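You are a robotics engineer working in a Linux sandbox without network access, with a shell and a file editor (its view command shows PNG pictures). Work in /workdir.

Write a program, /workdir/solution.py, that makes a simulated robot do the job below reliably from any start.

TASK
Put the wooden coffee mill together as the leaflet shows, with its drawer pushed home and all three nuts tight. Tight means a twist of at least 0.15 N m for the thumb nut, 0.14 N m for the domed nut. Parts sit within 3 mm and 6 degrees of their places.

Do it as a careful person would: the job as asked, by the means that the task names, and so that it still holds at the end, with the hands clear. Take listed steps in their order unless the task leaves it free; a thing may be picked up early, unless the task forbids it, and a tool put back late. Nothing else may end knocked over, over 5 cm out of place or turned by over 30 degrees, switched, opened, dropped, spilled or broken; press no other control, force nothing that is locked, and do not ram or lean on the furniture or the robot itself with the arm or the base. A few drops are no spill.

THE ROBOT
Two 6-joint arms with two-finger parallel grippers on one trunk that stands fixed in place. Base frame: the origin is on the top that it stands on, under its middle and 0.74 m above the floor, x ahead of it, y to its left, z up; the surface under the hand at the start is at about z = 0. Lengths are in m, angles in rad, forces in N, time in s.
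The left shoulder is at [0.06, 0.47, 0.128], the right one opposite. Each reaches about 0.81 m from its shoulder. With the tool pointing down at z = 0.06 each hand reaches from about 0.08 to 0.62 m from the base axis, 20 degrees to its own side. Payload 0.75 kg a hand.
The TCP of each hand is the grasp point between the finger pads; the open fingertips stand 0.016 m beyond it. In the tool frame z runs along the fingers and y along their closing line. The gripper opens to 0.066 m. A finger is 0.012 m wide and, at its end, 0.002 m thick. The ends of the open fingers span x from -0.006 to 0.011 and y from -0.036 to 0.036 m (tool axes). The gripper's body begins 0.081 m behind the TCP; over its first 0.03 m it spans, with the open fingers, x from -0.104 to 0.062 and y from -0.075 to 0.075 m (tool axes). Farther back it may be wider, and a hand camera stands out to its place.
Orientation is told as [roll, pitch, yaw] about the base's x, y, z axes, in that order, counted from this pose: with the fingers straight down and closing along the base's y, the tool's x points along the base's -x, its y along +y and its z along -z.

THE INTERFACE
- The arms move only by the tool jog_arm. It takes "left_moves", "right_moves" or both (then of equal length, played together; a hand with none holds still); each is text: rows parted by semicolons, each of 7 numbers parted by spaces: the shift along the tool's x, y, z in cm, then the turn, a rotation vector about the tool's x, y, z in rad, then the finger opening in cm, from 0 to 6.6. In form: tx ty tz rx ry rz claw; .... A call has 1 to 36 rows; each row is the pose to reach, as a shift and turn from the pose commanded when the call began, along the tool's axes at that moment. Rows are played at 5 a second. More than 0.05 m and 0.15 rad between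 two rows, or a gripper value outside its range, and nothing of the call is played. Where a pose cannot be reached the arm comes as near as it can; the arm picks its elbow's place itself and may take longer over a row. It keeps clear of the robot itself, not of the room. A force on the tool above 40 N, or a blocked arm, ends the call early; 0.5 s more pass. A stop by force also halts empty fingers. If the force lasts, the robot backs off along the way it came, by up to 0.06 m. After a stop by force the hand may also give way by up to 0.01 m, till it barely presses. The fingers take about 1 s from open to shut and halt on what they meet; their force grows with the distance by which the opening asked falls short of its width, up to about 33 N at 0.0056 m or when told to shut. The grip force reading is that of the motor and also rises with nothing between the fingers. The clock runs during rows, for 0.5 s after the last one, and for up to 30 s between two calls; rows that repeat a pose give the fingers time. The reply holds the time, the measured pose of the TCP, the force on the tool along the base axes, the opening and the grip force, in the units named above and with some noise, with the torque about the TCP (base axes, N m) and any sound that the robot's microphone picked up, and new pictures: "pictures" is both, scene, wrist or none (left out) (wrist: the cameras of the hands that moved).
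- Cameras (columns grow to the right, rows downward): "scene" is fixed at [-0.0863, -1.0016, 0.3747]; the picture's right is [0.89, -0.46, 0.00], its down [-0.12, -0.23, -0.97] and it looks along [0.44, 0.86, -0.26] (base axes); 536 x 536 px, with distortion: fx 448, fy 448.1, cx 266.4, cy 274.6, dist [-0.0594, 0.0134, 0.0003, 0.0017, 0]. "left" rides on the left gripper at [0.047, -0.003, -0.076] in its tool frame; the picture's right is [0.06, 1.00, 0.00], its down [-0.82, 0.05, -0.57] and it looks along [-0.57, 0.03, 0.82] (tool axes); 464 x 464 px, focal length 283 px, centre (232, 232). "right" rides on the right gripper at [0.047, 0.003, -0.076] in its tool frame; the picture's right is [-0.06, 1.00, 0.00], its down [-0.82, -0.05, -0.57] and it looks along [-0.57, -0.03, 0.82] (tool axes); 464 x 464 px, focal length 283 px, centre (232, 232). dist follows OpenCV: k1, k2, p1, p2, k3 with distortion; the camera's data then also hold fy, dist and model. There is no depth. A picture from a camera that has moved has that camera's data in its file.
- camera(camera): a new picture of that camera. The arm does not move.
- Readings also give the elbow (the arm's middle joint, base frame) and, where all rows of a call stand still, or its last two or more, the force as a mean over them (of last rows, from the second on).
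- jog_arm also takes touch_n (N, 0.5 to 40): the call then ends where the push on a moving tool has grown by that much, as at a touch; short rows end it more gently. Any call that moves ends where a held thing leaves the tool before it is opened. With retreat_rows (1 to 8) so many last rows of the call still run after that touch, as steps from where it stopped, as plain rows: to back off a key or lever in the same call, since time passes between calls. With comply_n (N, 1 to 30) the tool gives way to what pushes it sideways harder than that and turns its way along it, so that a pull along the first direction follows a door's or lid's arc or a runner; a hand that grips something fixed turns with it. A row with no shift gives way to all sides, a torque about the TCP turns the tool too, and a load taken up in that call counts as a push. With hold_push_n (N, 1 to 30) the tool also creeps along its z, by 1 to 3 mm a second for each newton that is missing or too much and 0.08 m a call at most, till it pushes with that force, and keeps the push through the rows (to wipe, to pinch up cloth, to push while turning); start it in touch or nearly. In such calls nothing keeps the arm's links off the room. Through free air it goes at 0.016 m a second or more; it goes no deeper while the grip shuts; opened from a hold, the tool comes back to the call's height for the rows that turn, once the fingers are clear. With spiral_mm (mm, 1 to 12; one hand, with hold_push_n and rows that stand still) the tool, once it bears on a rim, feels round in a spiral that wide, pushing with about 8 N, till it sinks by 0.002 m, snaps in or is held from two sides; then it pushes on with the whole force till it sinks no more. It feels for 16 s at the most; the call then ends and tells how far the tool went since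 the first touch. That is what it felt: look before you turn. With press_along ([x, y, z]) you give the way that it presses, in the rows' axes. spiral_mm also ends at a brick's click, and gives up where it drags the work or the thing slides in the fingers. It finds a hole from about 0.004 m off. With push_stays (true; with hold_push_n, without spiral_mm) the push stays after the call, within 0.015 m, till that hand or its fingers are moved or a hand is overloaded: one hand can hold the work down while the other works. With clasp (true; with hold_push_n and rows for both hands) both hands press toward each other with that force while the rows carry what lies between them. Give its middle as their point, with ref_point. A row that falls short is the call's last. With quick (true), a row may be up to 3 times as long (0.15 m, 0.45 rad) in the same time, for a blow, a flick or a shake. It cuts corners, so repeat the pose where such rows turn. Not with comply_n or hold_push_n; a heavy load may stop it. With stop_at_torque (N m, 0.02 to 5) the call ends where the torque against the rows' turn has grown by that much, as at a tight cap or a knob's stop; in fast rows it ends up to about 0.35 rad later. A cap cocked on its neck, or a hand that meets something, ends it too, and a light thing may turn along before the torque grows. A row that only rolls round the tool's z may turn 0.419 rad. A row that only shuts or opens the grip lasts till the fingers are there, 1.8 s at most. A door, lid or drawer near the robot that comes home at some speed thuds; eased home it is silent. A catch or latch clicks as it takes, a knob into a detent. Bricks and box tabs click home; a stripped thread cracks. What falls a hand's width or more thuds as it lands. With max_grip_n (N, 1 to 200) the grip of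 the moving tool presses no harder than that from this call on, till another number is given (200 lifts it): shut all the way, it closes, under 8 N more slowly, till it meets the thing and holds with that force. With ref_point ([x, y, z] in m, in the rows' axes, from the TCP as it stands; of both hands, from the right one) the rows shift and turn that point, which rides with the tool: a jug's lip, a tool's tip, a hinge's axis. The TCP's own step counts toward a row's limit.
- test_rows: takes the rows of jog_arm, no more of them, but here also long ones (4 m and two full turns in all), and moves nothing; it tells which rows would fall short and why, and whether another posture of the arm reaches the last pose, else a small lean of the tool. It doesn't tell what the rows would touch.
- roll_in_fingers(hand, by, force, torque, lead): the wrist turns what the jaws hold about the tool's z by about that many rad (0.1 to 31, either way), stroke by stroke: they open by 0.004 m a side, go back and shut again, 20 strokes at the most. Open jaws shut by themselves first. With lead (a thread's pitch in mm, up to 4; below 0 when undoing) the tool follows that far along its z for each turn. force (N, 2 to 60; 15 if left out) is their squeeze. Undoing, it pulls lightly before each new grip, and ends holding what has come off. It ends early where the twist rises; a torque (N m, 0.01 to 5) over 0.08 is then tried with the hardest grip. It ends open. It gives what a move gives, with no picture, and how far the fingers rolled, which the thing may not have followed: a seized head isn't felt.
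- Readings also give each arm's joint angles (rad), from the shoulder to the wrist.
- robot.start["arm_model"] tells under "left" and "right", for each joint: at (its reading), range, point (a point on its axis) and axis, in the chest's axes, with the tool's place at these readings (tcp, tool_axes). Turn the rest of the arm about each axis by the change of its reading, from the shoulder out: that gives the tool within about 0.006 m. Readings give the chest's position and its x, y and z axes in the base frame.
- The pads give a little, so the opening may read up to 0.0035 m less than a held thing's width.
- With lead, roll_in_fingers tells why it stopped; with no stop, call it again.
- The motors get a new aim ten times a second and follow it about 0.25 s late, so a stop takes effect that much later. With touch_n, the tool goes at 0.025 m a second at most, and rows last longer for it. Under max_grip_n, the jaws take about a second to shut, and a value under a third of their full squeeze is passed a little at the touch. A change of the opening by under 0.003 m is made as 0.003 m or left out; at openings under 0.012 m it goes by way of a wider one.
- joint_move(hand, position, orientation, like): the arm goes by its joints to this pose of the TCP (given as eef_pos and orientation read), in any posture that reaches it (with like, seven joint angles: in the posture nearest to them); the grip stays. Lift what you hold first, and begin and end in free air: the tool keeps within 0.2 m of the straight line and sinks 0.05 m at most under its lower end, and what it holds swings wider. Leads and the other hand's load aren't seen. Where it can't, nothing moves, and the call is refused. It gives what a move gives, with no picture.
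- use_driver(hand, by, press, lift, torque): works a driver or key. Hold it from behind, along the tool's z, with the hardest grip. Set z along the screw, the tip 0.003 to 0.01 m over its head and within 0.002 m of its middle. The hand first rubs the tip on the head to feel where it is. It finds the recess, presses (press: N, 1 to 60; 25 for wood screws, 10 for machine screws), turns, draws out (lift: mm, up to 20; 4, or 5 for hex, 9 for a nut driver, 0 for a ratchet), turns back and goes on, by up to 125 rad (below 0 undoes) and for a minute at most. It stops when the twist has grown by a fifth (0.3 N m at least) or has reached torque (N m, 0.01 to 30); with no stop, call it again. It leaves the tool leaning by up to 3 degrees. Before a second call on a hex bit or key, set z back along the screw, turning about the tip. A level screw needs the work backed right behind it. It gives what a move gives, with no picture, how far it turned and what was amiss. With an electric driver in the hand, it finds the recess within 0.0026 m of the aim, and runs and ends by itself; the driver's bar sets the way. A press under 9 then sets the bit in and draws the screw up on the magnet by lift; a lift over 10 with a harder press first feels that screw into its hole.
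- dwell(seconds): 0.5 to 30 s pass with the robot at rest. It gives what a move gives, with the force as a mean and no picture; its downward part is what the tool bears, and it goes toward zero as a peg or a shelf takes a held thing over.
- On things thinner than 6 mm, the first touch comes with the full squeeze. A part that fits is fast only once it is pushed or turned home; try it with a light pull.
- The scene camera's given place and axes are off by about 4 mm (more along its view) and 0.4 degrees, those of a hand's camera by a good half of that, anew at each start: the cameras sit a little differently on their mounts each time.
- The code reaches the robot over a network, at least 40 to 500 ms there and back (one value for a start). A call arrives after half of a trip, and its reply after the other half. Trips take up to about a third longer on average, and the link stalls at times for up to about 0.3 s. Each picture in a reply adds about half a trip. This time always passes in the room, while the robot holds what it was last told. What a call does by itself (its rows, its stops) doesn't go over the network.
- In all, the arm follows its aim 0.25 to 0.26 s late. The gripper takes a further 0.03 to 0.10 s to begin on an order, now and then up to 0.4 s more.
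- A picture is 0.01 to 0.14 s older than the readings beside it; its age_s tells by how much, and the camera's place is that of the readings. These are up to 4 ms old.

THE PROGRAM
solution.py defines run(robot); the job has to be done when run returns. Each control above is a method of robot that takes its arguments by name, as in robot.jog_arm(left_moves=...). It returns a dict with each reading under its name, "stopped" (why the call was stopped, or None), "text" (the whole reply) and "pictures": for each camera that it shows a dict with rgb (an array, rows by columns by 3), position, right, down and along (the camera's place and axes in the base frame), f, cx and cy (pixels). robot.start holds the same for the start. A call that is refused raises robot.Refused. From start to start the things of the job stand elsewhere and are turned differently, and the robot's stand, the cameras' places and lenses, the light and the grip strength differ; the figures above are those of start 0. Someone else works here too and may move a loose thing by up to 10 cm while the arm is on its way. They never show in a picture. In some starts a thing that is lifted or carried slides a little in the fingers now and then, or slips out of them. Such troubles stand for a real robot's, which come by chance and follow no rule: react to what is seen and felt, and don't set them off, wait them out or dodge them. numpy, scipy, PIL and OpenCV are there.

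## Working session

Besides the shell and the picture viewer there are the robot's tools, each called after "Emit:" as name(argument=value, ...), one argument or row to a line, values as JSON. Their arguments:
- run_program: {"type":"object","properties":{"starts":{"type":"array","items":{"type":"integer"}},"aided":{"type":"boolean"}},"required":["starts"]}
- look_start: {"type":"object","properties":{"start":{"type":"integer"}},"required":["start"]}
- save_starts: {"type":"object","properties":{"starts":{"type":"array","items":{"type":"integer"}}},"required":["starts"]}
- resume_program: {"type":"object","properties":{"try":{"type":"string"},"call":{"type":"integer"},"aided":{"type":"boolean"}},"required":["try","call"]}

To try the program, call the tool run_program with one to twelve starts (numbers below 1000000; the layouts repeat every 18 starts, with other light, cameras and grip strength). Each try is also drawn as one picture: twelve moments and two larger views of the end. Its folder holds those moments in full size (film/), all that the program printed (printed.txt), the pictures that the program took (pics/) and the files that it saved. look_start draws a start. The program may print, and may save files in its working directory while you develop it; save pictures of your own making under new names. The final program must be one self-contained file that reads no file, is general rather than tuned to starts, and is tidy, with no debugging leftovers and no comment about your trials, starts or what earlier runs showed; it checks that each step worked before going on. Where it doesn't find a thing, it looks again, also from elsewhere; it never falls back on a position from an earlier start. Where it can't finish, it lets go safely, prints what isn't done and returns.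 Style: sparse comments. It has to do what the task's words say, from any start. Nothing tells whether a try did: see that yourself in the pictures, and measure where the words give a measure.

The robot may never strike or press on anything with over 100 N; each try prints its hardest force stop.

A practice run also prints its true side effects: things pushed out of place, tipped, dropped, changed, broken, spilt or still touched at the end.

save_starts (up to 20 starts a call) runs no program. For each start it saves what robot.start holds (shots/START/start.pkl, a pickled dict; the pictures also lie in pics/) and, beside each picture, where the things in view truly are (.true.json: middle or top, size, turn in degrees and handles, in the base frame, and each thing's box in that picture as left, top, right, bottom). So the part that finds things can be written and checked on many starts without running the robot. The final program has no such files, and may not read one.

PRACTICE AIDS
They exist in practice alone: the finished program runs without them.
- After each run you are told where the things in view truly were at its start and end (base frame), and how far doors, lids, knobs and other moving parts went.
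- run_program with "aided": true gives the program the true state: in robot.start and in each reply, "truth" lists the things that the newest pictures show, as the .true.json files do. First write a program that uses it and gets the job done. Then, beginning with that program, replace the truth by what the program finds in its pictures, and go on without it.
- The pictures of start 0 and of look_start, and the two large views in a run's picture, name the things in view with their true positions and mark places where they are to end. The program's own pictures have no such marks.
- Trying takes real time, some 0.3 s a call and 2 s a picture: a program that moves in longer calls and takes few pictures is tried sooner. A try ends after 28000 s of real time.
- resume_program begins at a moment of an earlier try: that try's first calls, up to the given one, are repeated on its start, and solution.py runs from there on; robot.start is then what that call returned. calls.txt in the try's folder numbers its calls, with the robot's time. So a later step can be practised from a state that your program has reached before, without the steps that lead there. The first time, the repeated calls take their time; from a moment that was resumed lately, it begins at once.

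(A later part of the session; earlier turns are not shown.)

Emit:
run_program(
  starts=[1],
  aided=true,
)

```text
start 1: the program ran to its end; ended at 402 s after 270 calls; force stops 0; side effects: none; picture: runs/005_start1/film.png
truly, at the start (base frame, m): mill box middle [0.231, -0.03, 0.077], turned -102.0 degrees; grounds drawer middle [0.279, 0.267, 0.031], turned -89.0 degrees; burr ring middle [0.395, 0.285, 0.027], turned -89.0 degrees; burr shaft middle [0.382, 0.184, 0.075], turned -89.0 degrees; brass hopper middle [0.253, 0.132, 0.027], turned -89.0 degrees; shaft bridge middle [0.417, -0.333, 0.026], turned -89.0 degrees; notched collar middle [0.298, -0.424, 0.015], turned -89.0 degrees; mill crank middle [0.339, -0.327, 0.04], turned -89.0 degrees; domed nut middle [0.237, -0.375, 0.02], turned -89.0 degrees; thumb nut middle [0.246, -0.255, 0.016], turned -89.0 degrees; thumb nut middle [0.246, -0.315, 0.016], turned -89.0 degrees; mill fittings board middle [0.327, -0.334, 0.011], turned -89.0 degrees; box mill leaflet middle [0.578, -0.438, 0.133], turned -92.0 degrees; mill parts board middle [0.321, 0.203, 0.012], turned -89.0 degrees
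truly, at the end (base frame, m): mill box middle [0.231, -0.03, 0.077], turned -102.0 degrees; grounds drawer middle [0.279, 0.267, 0.031], turned -89.0 degrees; burr ring middle [0.395, 0.285, 0.027], turned -89.0 degrees; burr shaft middle [0.382, 0.184, 0.075], turned -89.0 degrees; brass hopper middle [0.253, 0.132, 0.027], turned -89.0 degrees; shaft bridge middle [0.417, -0.333, 0.026], turned -89.0 degrees; notched collar middle [0.298, -0.424, 0.015], turned -89.0 degrees; mill crank middle [0.339, -0.327, 0.04], turned -89.0 degrees; domed nut middle [0.303, -0.366, 0.02], turned -89.0 degrees; thumb nut middle [0.246, -0.255, 0.016], turned -89.0 degrees; thumb nut middle [0.246, -0.315, 0.016], turned -89.0 degrees; mill parts board middle [0.321, 0.203, 0.012], turned -89.0 degrees; mill fittings board middle [0.327, -0.334, 0.011], turned -89.0 degrees; box mill leaflet middle [0.578, -0.438, 0.133], turned -92.0 degrees
 [ 0.7 -0.5  0.6  2.1  1.2  3. ]
[1.6 0.6 0.3] [-1.3 -0.7 -0.3] [-0.1  0.5  1.6] [-0.1 -0.7  0.4] [-0.2 -1.   0.3 -6.9  0.9 -1.5]
[-0.4 -0.2 -1.5] [ 0.3 -0.5 -1.5] [ 0.7 -0.1 -0.6] [0.5 0.2 2.4] [ 0.5  0.5  2.6  3.6 -1.1 -1.8]
[-0.8  0.8  0.8] [0.1 0.1 0.9] [ 0.3  0.  -1.7] [-0.4 -0.3 -1.6] [-0.4 -0.3 -1.3  2.1  1.3  2.6]
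[ 0.5 -1.1  0.5] [0.2 0.6 0.1] [-0.1 -0.5  0.2] [-0.1  0.3  1.6] [-0.5  0.5  1.7  3.6  0.9  1.4]
[ 0.7 -1.   1.7] [ 0.6  0.3 -0.1] [-1.3  1.2 -0.1] [ 0.2  0.2 -0.2] [ 0.5 -0.  -0.  -1.1 -4.9 -0.3]
left 0 0.85 score 0.83 564 pred err [-17.8   8.5  -9.3  25.9  84.2 -43.2] misfit 0.3 0.6s
left 0.7 0.65 score 0.81 489 pred err [-1.9  1.6 -2.7 -1.1  5.1  2.2] misfit 0.5 0.5s
left 1.4 0.6 score 0.74 600 pred err [  0.5  -0.    0.2  -4.3 -11.4   6. ] misfit 1.4 0.5s
left 0 0.45 score 0.83 511 pred err [ 0.   0.1  0.7 -6.3 11.  -2.4] misfit 1.8 0.5s
left -0.7 0.65 score 0.83 548 pred err [-0.2 -0.5  1.  -1.3  4.5 -0. ] misfit 1.4 0.5s
left -1.3 0.6 score 0.82 555 pred err [-0.6  0.4  0.5 -1.1  2.   1.8] misfit 0.9 0.5s
left -0.8 1.1 score 0.80 588 pred err [-1.3 -0.6  0.5 -0.7  3.  -2. ] misfit 0.9 0.5s
left 0 1.2 score 0.80 601 pred err [ 0.8 -0.6  0.1 -1.3 -1.3 -1.6] misfit 1.1 0.6s
left 0.6 1.1 score 0.83 513 pred err [-0.9 -0.1 -0.9  0.7 -1.2 -0.8] misfit 1.1 0.6s
left 0 0.7 score 0.82 618 pred err [-0.4  0.2  0.2 -0.9  2.3  1. ] misfit 1.2 0.8s
[ 0.0215  0.002   0.0066 -0.0684 -0.0525  0.0487  0.      0.0003 -0.      0.0037  0.0024  0.     -0.0002 -0.0005  0.0005  0.0024 -0.0103  0.      0.0032 -0.0024 -0.0013 -0.0048 -0.0038 -0.0002] [1.4 1.  1.  1.  0.9 1.2 0.9 0.9 0.9 1.  0.9 1.4 1.5 1.5 1.1 0.7 1.3 1.8 1.1 1.2]
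[-0.2 -0.8  0.2] [0.7 1.1 0.8] [-0.9 -2.   0.9] [-0.1 -0.6 -1.2] [-0.3 -0.5 -1.2 -0.8 -3.5 -2.4]
[ 0.6 -1.  -2.4] [-0.3  0.6 -1.6] [-0.7  0.4  1.3] [-1.  -0.2  2.1] [-0.5 -0.1  2.2  0.4  3.6  0.9]
[2.3 0.3 1.5] [ 0.4 -0.  -0.4] [-1.   1.2 -1. ] [-1.1 -1.5  0.9] [-0.5 -1.3  0.8 -7.6 -0.1 -0.1]
[-0.8  0.5 -2.5] [0.5 0.6 0.1] [ 0.7 -0.6  0.6] [-0.1  0.1 -0.4] [-0.2  0.5  0.8  2.7  1.9 -0.8]
[ 1.3 -1.2  0.4] [-0.5 -0.  -2.5] [-0.4  0.4 -0.9] [0.2 0.4 0.3] [ 0.3  0.4  0.6  2.  -0.3 -2.8]
[-0.6  0.   1.7] [0.1 0.3 1.8] [ 0.7 -0.5  0.6] [ 1.  -1.  -0.5] [ 1.  -0.8 -2.6  0.2 -1.   3.7]
[ 0.2411 -0.028   0.    ] -102.18152205275138
  [156] jog_arm NOTE None ["right hand out of reach, approached as far as the arm can: row 2 (row 2: the arm would meet the robot's body; short by 0.017 m and 0.0 rad)"]
the right hand was stopped: out of reach
```

```bash
cd /workdir; ls; ls dev runs; wc -l dev/*.py; cat dev/geo.py dev/vis.py
```

```text
dev
pics
runs
shots
solution.py
start0
v
dev:
arm.py
arm0.py
base0.py
boxfit.pkl
dbg.py
e1.py
geo.py
kin.py
mont.py
parts0.py
t1.py
t2.py
t3.py
t4.py
t5.py
t6.py
t7.py
t8.py
tools.py
vis.py

runs:
002_start0
003_start13
004_start1
005_start1
  193 dev/arm.py
   46 dev/arm0.py
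   35 dev/base0.py
   27 dev/dbg.py
   66 dev/e1.py
   73 dev/geo.py
   58 dev/kin.py
   18 dev/mont.py
   15 dev/parts0.py
   15 dev/t1.py
   17 dev/t2.py
   22 dev/t3.py
    7 dev/t4.py
   35 dev/t5.py
   11 dev/t6.py
   44 dev/t7.py
   21 dev/t8.py
   97 dev/tools.py
  278 dev/vis.py
 1078 total
import cv2
import numpy as np
from scipy.spatial.transform import Rotation as Rot

DOWN = np.diag([-1.0, 1.0, -1.0])


def rotation(v):
    return cv2.Rodrigues(np.asarray(v, float))[0]


def rotvec(R):
    return Rot.from_matrix(R).as_rotvec()


def pose(R=None, p=(0, 0, 0)):
    T = np.eye(4)
    if R is not None:
        T[:3, :3] = R
    T[:3, 3] = p
    return T


def shift(x=0.0, y=0.0, z=0.0):
    return pose(None, (x, y, z))


def spin(yaw, p=(0, 0, 0)):
    return pose(rotation((0, 0, yaw)), p)


def inv(T):
    return pose(T[:3, :3].T, -T[:3, :3].T @ T[:3, 3])


def apply(T, p):
    return np.asarray(p, float) @ T[:3, :3].T + T[:3, 3]


def difference(A, B):
    """Shift and turn, in the outer frame's axes, that take B to A."""
    return np.r_[A[:3, 3] - B[:3, 3], rotvec(A[:3, :3] @ B[:3, :3].T)]


def moved(T, d):
    return pose(rotation(d[3:]) @ T[:3, :3], T[:3, 3] + d[:3])


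def yaw_of(T):
    return np.arctan2(T[1, 0] - T[0, 1], T[0, 0] + T[1, 1])


def tilt_of(T):
    return np.arccos(np.clip(T[2, 2], -1, 1))


def wrap(a, period=2 * np.pi):
    return (a + period / 2) % period - period / 2


def norm(v):
    return float(np.linalg.norm(v))


def tool_pose(p, yaw=0.0, lean=0.0):
    """Fingers down, camera side facing along yaw, fingertips leaning forward by lean."""
    return pose(rotation((0, 0, yaw)) @ rotation((0, -lean, 0)) @ DOWN, p)


def read_pose(reply, hand):
    return pose(Rot.from_euler('xyz', reply[hand + '_orientation']).as_matrix() @ DOWN, reply[hand + '_eef_pos'])


class Shape:
    """A triangle mesh with the edges that can show in a picture."""

    def __init__(self, points, faces, wires=()):
        self.points, self.faces, self.wires = np.array(points, float), np.array(faces, int).reshape(-1, 3), list(wires)
        a, b, c = self.points[self.faces].transpose(1, 0, 2)
        normals = np.cross(b - a, c - a)
        self.normals = normals / np.maximum(np.linalg.norm(normals, axis=1, keepdims=True), 1e-15)
        sides = {}
        for k, face in enumerate(self.faces.tolist()):
            for i in range(3):
                sides.setdefault(tuple(sorted((face[i], face[i - 1]))), []).append(k)
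        pairs = [(e, f) for e, f in sides.items() if len(f) == 2]
        self.ends = np.array([e for e, _ in pairs] + self.wires, int).reshape(-1, 2)
        self.beside = np.array([f for _, f in pairs], int).reshape(-1, 2)
        self.crease = np.einsum('ij,ij->i', *self.normals[self.beside].transpose(1, 0, 2)) < 0.85

    def __add__(self, other):
        n = len(self.points)
        return Shape(np.vstack([self.points, other.points]), np.vstack([self.faces, other.faces + n]),
                     self.wires + [(i + n, j + n) for i, j in other.wires])

    def at(self, T):
        return Shape(apply(T, self.points), self.faces, self.wires)

    def outline(self, eye):
        front = np.einsum('ij,ij->i', self.normals, eye - self.points[self.faces[:, 0]]) > 0
        a, b = front[self.beside].T
        return self.ends[np.r_[(a != b) | (self.crease & a), np.ones(len(self.wires), bool)]], front


def loft(rings, closed=False):
    """Skin over rings of points that run counter-clockwise, from the lowest ring up."""
    m, n = len(rings), len(rings[0])
    faces = []
    for k in range(m if closed else m - 1):
        lo, hi = k * n, (k + 1) % m * n
        for i in range(n):
            j = (i + 1) % n
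            faces += [(lo + i, lo + j, hi + j), (lo + i, hi + j, hi + i)]
    points = np.vstack(rings)
    if not closed:
        points = np.vstack([points, rings[0].mean(0), rings[-1].mean(0)])
        for i in range(n):
            j = (i + 1) % n
            faces += [(m * n, j, i), (m * n + 1, (m - 1) * n + i, (m - 1) * n + j)]
    return Shape(points, faces)


def circle(r, z, x=0.0, y=0.0, n=36):
    a = np.arange(n) * 2 * np.pi / n
    return np.c_[x + r * np.cos(a), y + r * np.sin(a), np.full(n, z)] / 1000


def oblong(x0, x1, y0, y1, z):
    return np.array([(x0, y0, z), (x1, y0, z), (x1, y1, z), (x0, y1, z)]) / 1000


def lathe(profile, x=0.0, y=0.0, closed=False, n=36):
    return loft([circle(r, z, x, y, n) for r, z in profile], closed)


def block(x0, x1, y0, y1, z0, z1):
    return loft([oblong(x0, x1, y0, y1, z) for z in (z0, z1)])


def slab(x0, x1, y0, y1, z0, z1, edge, corner=None):
    """A block with rounded edges and corners."""
    corner = edge + 0.1 if corner is None else corner
    a = (np.arange(16) % 4 / 3 + np.arange(16) // 4) * np.pi / 2
    centres = np.repeat([(x1 - corner, y1 - corner), (x0 + corner, y1 - corner),
                         (x0 + corner, y0 + corner), (x1 - corner, y0 + corner)], 4, 0)
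    b = np.radians([0, 30, 60, 90])
    levels = [(edge * (1 - np.sin(t)), z0 + edge * (1 - np.cos(t))) for t in b]
    levels += [(edge * (1 - np.cos(t)), z1 - edge * (1 - np.sin(t))) for t in b]
    return loft([np.c_[centres + (corner - inset) * np.c_[np.cos(a), np.sin(a)], np.full(16, z)] / 1000
                 for inset, z in levels])


def wire(points, closed=True):
    n = len(points)
    return Shape(points, [], [(i, (i + 1) % n) for i in range(n if closed else n - 1)])


def hidden(points, scene):
    """Which points (camera frame) lie behind a face of the (shape, pose in the camera frame) pairs."""
    out = np.zeros(len(points), bool)
    rays = points.astype(np.float32)
    reach = 1 - 0.0007 / np.linalg.norm(points, axis=1)
    for shape, T in scene:
        a, b, c = apply(T, shape.points)[shape.faces].transpose(1, 0, 2)
        volume = np.einsum('ij,ij->i', a, np.cross(b, c))
        front = volume < 0
        a, b, c, volume = a[front], b[front], c[front], volume[front]
        u, v, w = (rays @ np.cross(p, q).T.astype(np.float32) for p, q in ((a, b), (b, c), (c, a)))
        i, j = np.nonzero((u <= 0) & (v <= 0) & (w <= 0))
        near = volume[j] > (u[i, j] + v[i, j] + w[i, j]) * reach[i]
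        out[i[near]] = True
    return out


class View:
    """A hand camera's picture, with the camera's pose and the area that the fingers cover."""

    def __init__(self, picture, T):
        self.rgb = np.asarray(picture['rgb'])
        self.image = cv2.GaussianBlur(self.rgb.astype(np.float32), (0, 0), 0.6)
        self.f, self.centre = picture['f'], np.array([picture['cx'], picture['cy']]) - 0.5
        self.T = T
        self.covered = np.zeros(self.rgb.shape[:2], np.uint8)
        self.maps = None

    def pixels(self, points):
        return self.f * points[..., :2] / np.maximum(points[..., 2:], 1e-3) + self.centre

    def project(self, points):
        return self.pixels(apply(inv(self.T), points))

    def on_plane(self, uv, z):
        uv = np.asarray(uv, float)
        rays = np.concatenate([(uv - self.centre) / self.f, np.ones(uv.shape[:-1] + (1,))], -1) @ self.T[:3, :3].T
        return self.T[:3, 3] + rays * ((z - self.T[2, 3]) / np.minimum(rays[..., 2:], -1e-3))

    def cover(self, areas, T):
        for points in areas:
            uv = np.clip(self.pixels(apply(T, points)), -3000, 3000)
            cv2.fillConvexPoly(self.covered, cv2.convexHull(np.round(uv).astype(np.int32)), 1)
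        self.covered = cv2.dilate(self.covered, np.ones((7, 7), np.uint8))

    def edge_maps(self):
        """Edge strength in eight directions, spread by a few pixels."""
        if self.maps is None:
            gx, gy = (cv2.Sobel(self.image, cv2.CV_32F, *d) / 8 for d in ((1, 0), (0, 1)))
            floor = 8 + 0.25 * self.image.mean(2)
            maps = []
            for a in np.arange(8) * np.pi / 8:
                across, along = (np.linalg.norm(gx * np.cos(b) + gy * np.sin(b), axis=2) for b in (a, a + np.pi / 2))
                g = np.maximum(across - along, 0) ** 2
                g = (g / (g + floor)).astype(np.float32)
                g = cv2.GaussianBlur(cv2.dilate(g, np.ones((3, 3))), (0, 0), 1.2) - 0.5 * cv2.GaussianBlur(g, (0, 0), 6)
                g[self.covered > 0] = 0.15
                maps.append(np.pad(g[1:-1, 1:-1], 1, constant_values=0.15))
            self.maps = np.array(maps)
        return self.maps

    def free(self, uv):
        h, w = self.covered.shape
        u, v = np.round(uv).astype(int).T
        inside = (u > 2) & (v > 2) & (u < w - 3) & (v < h - 3)
        return inside & (self.covered[np.clip(v, 0, h - 1), np.clip(u, 0, w - 1)] == 0)

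    def samples(self, shape, T, others=(), spacing=3.0, everywhere=False):
        """Visible edge points of a shape: their two mesh points and the share between them."""
        M = inv(self.T) @ T
        ends, _ = shape.outline(inv(M)[:3, 3])
        P = apply(M, shape.points)[ends]
        ahead = P[..., 2].min(1) > 0.02
        ends, P = ends[ahead], P[ahead]
        length = np.minimum(np.linalg.norm(np.diff(self.pixels(P), axis=1)[:, 0], axis=1), 1500)
        total = np.r_[0, np.cumsum(length)]
        s = np.arange(spacing / 2, total[-1], spacing)
        k = np.searchsorted(total, s, 'right') - 1
        t = (s - total[k]) / length[k]
        points = P[k, 0] + (P[k, 1] - P[k, 0]) * t[:, None]
        keep = np.nonzero(self.free(self.pixels(points)) | everywhere)[0]
        scene = [(shape, M)] + [(o, inv(self.T) @ To) for o, To in others]
        keep = keep[~hidden(points[keep], scene)]
        return ends[k[keep]], t[keep]

    def trace(self, points, ends, t):
        """World points, pixels and edge normals of samples."""
        a, b = points[ends].transpose(1, 0, 2)
        P = a + (b - a) * t[:, None]
        d = self.project(b) - self.project(a)
        d /= np.maximum(np.linalg.norm(d, axis=1, keepdims=True), 1e-9)
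        return P, self.project(P), np.c_[-d[:, 1], d[:, 0]]

    def edges(self, uv, normals, reach):
        """Offsets and strengths of the colour edges along each normal."""
        s = np.arange(-reach - 1.5, reach + 1.6, 0.5)
        line = uv[:, None] + normals[:, None] * s[None, :, None]
        along = np.c_[normals[:, 1], -normals[:, 0]][:, None]
        colour = sum(cv2.remap(self.image, (line + k * along).astype(np.float32), None, cv2.INTER_CUBIC,
                               borderMode=cv2.BORDER_REPLICATE) for k in (-1.3, 0, 1.3)) / 3
        step = colour[:, 2:] - colour[:, :-2]
        grey = step.mean(2, keepdims=True)
        g = np.sqrt(grey[..., 0] ** 2 + 3 * ((step - grey) ** 2).sum(2))
        left, mid, right = g[:, :-2], g[:, 1:-1], g[:, 2:]
        peak = (mid >= left) & (mid > right) & self.free(line[:, 2:-2].reshape(-1, 2)).reshape(mid.shape)
        offset = s[2:-2] + 0.25 * (left - right) / np.minimum(left + right - 2 * mid, -1e-6)
        floor = 8 + 0.25 * colour[:, 2:-2].mean(2)
        return offset, np.where(peak, mid ** 2 / (mid ** 2 + floor), 0)

    def jacobian(self, P, normals, pivot):
        """Pixel motion along the normals for a shift and a turn about pivot, in world axes."""
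        C = apply(inv(self.T), P)
        g = np.c_[normals, -(normals * C[:, :2]).sum(1) / C[:, 2]] * (self.f / C[:, 2:]) @ self.T[:3, :3].T
        return np.c_[g, np.cross(P - pivot, g)]


def pick_edges(offset, strength, predicted, sigma):
    r = offset - predicted[:, None]
    w = strength * np.exp(-0.5 * (r / sigma) ** 2)
    k = w.argmax(1)
    rows = np.arange(len(k))
    return offset[rows, k], w[rows, k]


class Fit:
    def __init__(self, T, score, count, covariance):
        self.T, self.score, self.count, self.covariance = T, score, count, covariance


def fit(views, shape, T, spread, others=(), reaches=(8, 4, 2.5), prior=None):
    """Lay a shape's edges on those of the pictures.

    spread: 6 x k matrix, the one-sigma shifts and turns (world axes, about T's origin) that the pose may take.
    """
    prior = T if prior is None else prior
    x = np.linalg.lstsq(spread, difference(T, prior), rcond=None)[0]
    H, score, count = np.eye(len(x)), 0.0, 0
    for reach in reaches:
        T = moved(prior, spread @ x)
        parts = []
        for view in views:
            P, uv, normals = view.trace(apply(T, shape.points), *view.samples(shape, T, others))
            if len(P):
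                parts.append((*view.edges(uv, normals, reach), view.jacobian(P, normals, T[:3, 3]) @ spread))
        if not parts:
            return Fit(T, 0.0, 0, spread @ spread.T)
        offset, strength, J = (np.vstack(p) for p in zip(*parts))
        dx = np.zeros(len(x))
        for sigma in np.geomspace(reach * 0.6, max(0.6, reach * 0.2), 7):
            target, w = pick_edges(offset, strength, J @ dx, sigma)
            w = w / (4 * sigma ** 2)
            H = (J.T * w) @ J + np.eye(len(x))
            dx = np.linalg.solve(H, (J.T * w) @ target - x)
        x = x + dx
        score, count = pick_edges(offset, strength, J @ dx, 0.8)[1].mean(), len(J)
    return Fit(moved(prior, spread @ x), score, count, spread @ np.linalg.inv(H) @ spread.T)


def freedom(T, shifts, turns):
    """Spread along the axes of T: shifts in mm, turns in degrees."""
    R = T[:3, :3]
    S = np.block([[R * np.array(shifts) / 1000, np.zeros((3, 3))], [np.zeros((3, 3)), R * np.radians(turns)]])
    return S[:, np.abs(S).max(0) > 0]


def search(view, shape, T, radius, turns=(0.0,), keep=4):
    """The best places for a shape within radius of T and turned about the vertical, as (score, pose) pairs."""
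    maps = view.edge_maps()
    step = 2.5 * norm(T[:3, 3] - view.T[:3, 3]) / view.f
    line = np.arange(-int(radius / step), int(radius / step) + 1) * step
    grid = np.stack([*np.meshgrid(line, line), np.zeros((len(line),) * 2)], -1).reshape(-1, 3)
    offsets = (grid @ view.T[:3, :3]).astype(np.float32)
    found = []
    for turn in turns:
        Tt = moved(T, np.array([0, 0, 0, 0, 0, turn]))
        P, _, normals = view.trace(apply(Tt, shape.points), *view.samples(shape, Tt, everywhere=True))
        if len(P) < 10:
            continue
        some = np.linspace(0, len(P) - 1, min(len(P), 120)).astype(int)
        bins = np.round(np.arctan2(*normals[some].T[::-1]) * 8 / np.pi).astype(int) % 8
        uv = view.pixels(apply(inv(view.T), P[some]).astype(np.float32) + offsets[:, None])
        u, v = np.clip(uv + 0.5, 0, len(maps[0]) - 1).astype(int).transpose(2, 0, 1)
        scores = maps[bins, v, u].mean(1).reshape(len(line), -1)
        peaks = np.nonzero((scores == cv2.dilate(scores, np.ones((7, 7)))).ravel())[0]
        for k in peaks[np.argsort(-scores.ravel()[peaks])[:keep]]:
            found.append((scores.ravel()[k], shift(*grid[k]) @ Tt))
    return sorted(found, key=lambda f: -f[0])[:keep]


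def spread_of(covariance):
    values, vectors = np.linalg.eigh(covariance)
    return vectors * np.sqrt(np.maximum(values, 1e-14))
```

```bash
cd /workdir; cat dev/parts0.py dev/kin.py dev/arm.py
```

```text
OPEN = 0.066
CAMERA_TILT = 0.607
BOX = (slab(-66, 66, -67, 67, 0, 10, 2.7) + block(-54.8, 54.8, -54.8, 54.8, 10, 85) + block(-62.9, 62.9, -62.9, 62.9, 85, 95)
       + wire(circle(20.7, 95)))
for _x in (-50, 50): BOX = BOX + lathe([(6.9, 95), (6.9, 134), (2.9, 134), (2.9, 152), (2, 153)], _x, n=24)
BOX = BOX + wire(np.array([(-37.1, -55, 10), (-37.1, -55, 48.2), (37.1, -55, 48.2), (37.1, -55, 10)]) / 1000, False)


def finger_areas(width):
    """Convex sets of points, in the tool frame, that hold the fingers."""
    blade = [(9.7, -0.3, 15), (-0.9, -0.2, 15.2), (-25, 6.3, -51), (9.7, 2.5, 15), (23, 30, -48), (0, 30, -60)]
    root = [(31.7, 4.5, -50), (32.5, 25, -50), (32, 60, -52), (20, 6, -66), (20, 60, -66)]
    return [(np.array(p) + (0, width * 500, 0)) * (1, side, 1) / 1000 for p in (blade, root) for side in (1, -1)]


class Chain:
    """Kinematics of one arm in the base frame, with the errors found by calibration."""
    USED = [0, 1, 3, 4, 5, 6]
    # One-sigma errors: joint offsets, give under gravity, shift and turn of the foot, and of the camera mount.
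    SIGMA = np.r_[0.03, 0.02, 0.03, 0.06, 0.06, 0.06, 0, 0.002, 0.004, 0.02, 0.02, 0,
                  [0.002] * 3, 0.004, 0.004, 0, [0.002] * 3, [0.004] * 3]

    def __init__(self, model, chest):
        self.q0 = np.array(model['at'])[self.USED]
        self.lo, self.hi = np.array(model['range'])[self.USED].T
        self.points = np.array(model['point'])[self.USED] + chest
        axes = np.array(model['axis'])[self.USED]
        self.axes = axes / np.linalg.norm(axes, axis=1, keepdims=True)
        self.tool = pose(Rot.from_matrix(np.array(model['tool_axes']).T).as_matrix(), np.array(model['tcp']) + chest)
        self.shoulder = self.points[1]
        self.errors = np.zeros(len(self.SIGMA))

    def links(self, q):
        T, axes, points = np.eye(4), [], []
        for axis, point, angle in zip(self.axes, self.points, q - self.q0):
            axes.append(T[:3, :3] @ axis)
            points.append(apply(T, point))
            R = rotation(axis * angle)
            T = T @ pose(R, point - R @ point)
        return T @ self.tool, np.array(axes), np.array(points)

    def read(self, q):
        return self.links(q)[0]

    def gravity(self, q):
        T, axes, p = self.links(q)
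        centres = np.array([0.3 * p[1] + 0.7 * p[2], *(p[2:5] + p[3:]) / 2, apply(T, (-0.01, 0, -0.1))])
        weights = np.outer([0.8, 0.35, 0.4, 0.12, 0.6], (0, 0, -9.81))
        return np.array([0] + [np.cross(centres[j - 1:] - p[j], weights[j - 1:]).sum(0) @ axes[j] for j in range(1, 6)])

    def true(self, q):
        e = self.errors
        T = self.read(q + e[:6] + e[6:12] * self.gravity(q))
        R = rotation(e[15:18])
        return pose(R, e[12:15] + self.shoulder - R @ self.shoulder) @ T

    def jacobian(self, q, point):
        _, axes, points = self.links(q)
        return np.hstack([np.cross(axes, point - points), axes]).T

    def solve(self, goal, q, forward=None, margin=0.0):
        """Joint readings that put the tool at goal, and whether there are any."""
        forward = forward or self.true
        for _ in range(40):
            e = difference(goal, forward(q))
            if np.abs(e).max() < 1e-5:
                break
            J = self.jacobian(q, self.read(q)[:3, 3])
            dq = np.linalg.solve(J.T @ J + 1e-5 * np.eye(6), J.T @ e)
            q = np.clip(q + dq * min(1, 0.4 / np.abs(dq).max()), self.lo + margin, self.hi - margin)
        return q, np.abs(e).max() < 2e-4


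class Trouble(Exception):
    """A step went wrong and may be tried again."""


class Arm:
    """One hand: moves in true coordinates, makes up for joint friction and takes pictures."""

    def __init__(self, robot, name):
        self.robot, self.name = robot, name
        self.side = 1 if name == 'left' else -1
        self.chain = Chain(robot.start['arm_model'][name], np.array(robot.start['chest position']))
        camera = robot.start['pictures'][name]
        axes = Rot.from_matrix(np.array([camera['right'], camera['down'], camera['along']]).T).as_matrix()
        self.given_mount = inv(read_pose(robot.start, name)) @ pose(axes, camera['position'])
        self.opening = OPEN
        self.slack = np.zeros(6)
        self.note(robot.start)

    @property
    def mount(self):
        return moved(self.given_mount, self.chain.errors[18:])

    @property
    def T(self):
        return self.chain.true(self.q)

    def note(self, reply):
        self.reply = reply
        joints = np.array(reply[self.name + '_joint angles'])[Chain.USED]
        self.q = self.chain.solve(read_pose(reply, self.name), joints, self.chain.read)[0]
        self.width = reply[self.name + '_grip_width']
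        self.force = np.array(reply[self.name + '_ft_force'])

    def friction(self, q):
        load = abs(self.chain.gravity(q)[1])
        return np.array([0.002, 0.002 + 0.002 * load, 0.005, 0.002, 0.003, 0.002])

    def command(self, q, slack):
        """The pose to ask for so that the joints come to rest at q with their springs stretched by slack."""
        sag = np.array([0, -0.002, 0, 0, 0, 0]) * self.chain.gravity(q)
        return self.chain.read(q + slack + sag)

    def play(self, aims, contact=False, **options):
        """Send rows of (joint angles, slack)."""
        origin, before = inv(self.command(self.q, self.slack)), self.q
        rows = []
        for q, slack in aims:
            D = origin @ self.command(q, slack)
            rows.append(' '.join('%.4f' % v for v in np.r_[D[:3, 3] * 100, rotvec(D[:3, :3]), self.opening * 100]))
        self.note(self.robot.jog_arm(**{self.name + '_moves': '; '.join(rows)}, **options))
        q, slack = aims[-1]
        band = self.friction(self.q)
        if self.reply['stopped'] or 'out of reach' in self.reply['text']:
            self.slack = np.zeros(6)
            return False
        self.slack = q + slack - self.q
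        if not contact:
            sliding = (np.abs(self.q - before) > 0.004) & (np.abs(slack) > 0.9 * band)
            self.slack = np.where(sliding, np.sign(slack) * band, np.clip(self.slack, -band, band))
        return True

    def line(self, goal, step=0.03, start=None):
        """Joint angles along the straight line to goal, or None where the arm can't follow it."""
        q = self.q if start is None else start
        T = self.chain.true(q)
        d = difference(goal, T)
        n = int(np.ceil(max(norm(d[:3]) / step, norm(d[3:]) / min(0.11, 8 * step), 1e-6)))
        path = [q]
        for k in range(1, n + 1):
            q, ok = self.chain.solve(moved(T, d * k / n), q, margin=0.03)
            if not ok:
                return None
            path.append(q)
        return path

    def follow(self, path, hold=1, **options):
        aims = []
        for a, b in zip(path, path[1:]):
            aims.append((b, self.friction(b) * np.clip((b - a) / 0.0008, -1, 1)))
        while len(aims) > 32:
            if not self.play(aims[:28], contact=True):
                return False
            aims = aims[28:]
        return self.play(aims + aims[-1:] * hold, **options)

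    def move(self, goal, step=0.03, **options):
        path = self.line(goal, step)
        if path is None:
            raise Trouble('the %s hand cannot reach there' % self.name)
        if not self.follow(path, **options):
            raise Trouble('the %s hand was stopped: %s' % (self.name, self.reply['stopped'] or 'out of reach'))

    def settle(self, goal, within=0.0004, tries=5, step=0.03):
        for _ in range(tries):
            e = difference(goal, self.T)
            if norm(e[:3]) < within and norm(e[3:]) < 15 * within:
                break
            self.move(goal, step)
        self.relax()

    def relax(self, hold=1):
        self.play([(self.q, np.zeros(6))] * hold)

    def grip(self, opening, **options):
        self.opening = opening
        self.play([(self.q, self.slack)] * 3, contact=True, **options)

    def look(self):
        reply = self.robot.camera(camera=self.name)
        if self.name + '_eef_pos' in reply:
            self.note(reply)
        view = View(reply['pictures'][self.name], self.T @ self.mount)
        view.q, view.width, view.tool = self.q, self.width, self.T
        view.cover(finger_areas(self.width), inv(self.mount))
        return view

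    def aimed(self, target, yaw, tilt, distance):
        """The tool pose from which the camera looks at target, tilt away from straight down."""
        T = tool_pose((0, 0, 0), yaw, tilt - CAMERA_TILT)
        camera = T @ self.mount
        return shift(*(np.array(target) - distance * camera[:3, 2] - camera[:3, 3])) @ T

    def bearing(self, p):
        return np.arctan2(*(np.array(p[:2]) - self.chain.shoulder[:2])[::-1])

    def can_reach(self, goal):
        seed = self.chain.solve(tool_pose((0.3, 0.25 * self.side, 0.15)), self.chain.q0)[0]
        return self.chain.solve(goal, seed, margin=0.06)[1]


class Calibration:
    """Finds both arms' errors from sightings of things that stand upright at a known height."""

    def __init__(self, arms):
        self.arms, self.sightings, self.marks, self.fingers = arms, [], [], {}
        self.covariance = np.eye(len(Chain.SIGMA) * len(arms))

    def new_mark(self, T):
        self.marks.append(T)
        return len(self.marks) - 1

    def camera_jacobian(self, arm, q, point):
        """How the errors, in sigmas, move what the camera sees at point."""
        J = arm.chain.jacobian(q, point)
        tool = arm.chain.true(q)
        blocks = [J, J * arm.chain.gravity(q)]
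        for R, pivot in ((np.eye(3), arm.chain.shoulder), (tool[:3, :3], (tool @ arm.mount)[:3, 3])):
            blocks.append(np.block([[R, np.cross(R.T, point - pivot).T], [np.zeros((3, 3)), R]]))
        return np.hstack(blocks) * Chain.SIGMA

    def doubt(self, arm, q, point):
        n, k = len(Chain.SIGMA), self.arms.index(arm)
        J = self.camera_jacobian(arm, q, point)
        return J @ self.covariance[k * n:k * n + n, k * n:k * n + n] @ J.T

    def add(self, arm, view, found, mark):
        floor = np.diag(np.r_[[0.0003] * 3, [0.002] * 3] ** 2)
        weight = np.linalg.cholesky(np.linalg.inv(4 * found.covariance + floor)).T
        self.sightings.append((arm, view.q, inv(view.T) @ found.T, weight, mark))

    def solve(self):
        n = len(Chain.SIGMA)
        first = n * len(self.arms)
        size = first + 3 * len(self.marks)
        scale = np.maximum(Chain.SIGMA, 1e-9)
        for _ in range(4):
            H = np.diag(np.r_[np.ones(first), np.ones(size - first) * 1e-2])
            g = np.r_[np.concatenate([arm.chain.errors / scale for arm in self.arms]), np.zeros(size - first)]
            for k, arm in enumerate(self.arms):
                if arm.name in self.fingers:
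                    offset, weight = self.fingers[arm.name]
                    J, part = weight * Chain.SIGMA[18:], slice(k * n + 18, k * n + n)
                    H[part, part] += J.T @ J
                    g[part] += J.T @ weight @ (arm.chain.errors[18:] - offset)
            self.misfit = []
            for arm, q, seen, weight, mark in self.sightings:
                T, k = arm.chain.true(q) @ arm.mount @ seen, self.arms.index(arm)
                r = weight @ difference(T, self.marks[mark])
                J = np.zeros((6, size))
                J[:, k * n:k * n + n] = weight @ self.camera_jacobian(arm, q, T[:3, 3])
                J[:, first + 3 * mark:first + 3 * mark + 3] = -weight[:, [0, 1, 5]]
                self.misfit.append(norm(r))
                trust = 1 if _ < 2 else 1 / (1 + (norm(r) / 5) ** 2)
                H += trust * J.T @ J
                g += trust * J.T @ r
            step = -np.linalg.solve(H, g)
            for k, arm in enumerate(self.arms):
                arm.chain.errors = arm.chain.errors + step[k * n:k * n + n] * Chain.SIGMA
            for m, (x, y, turn) in enumerate(step[first:].reshape(-1, 3)):
                self.marks[m] = moved(self.marks[m], np.array([x, y, 0, 0, 0, turn]))
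        self.covariance = np.linalg.inv(H)[:first, :first]
```

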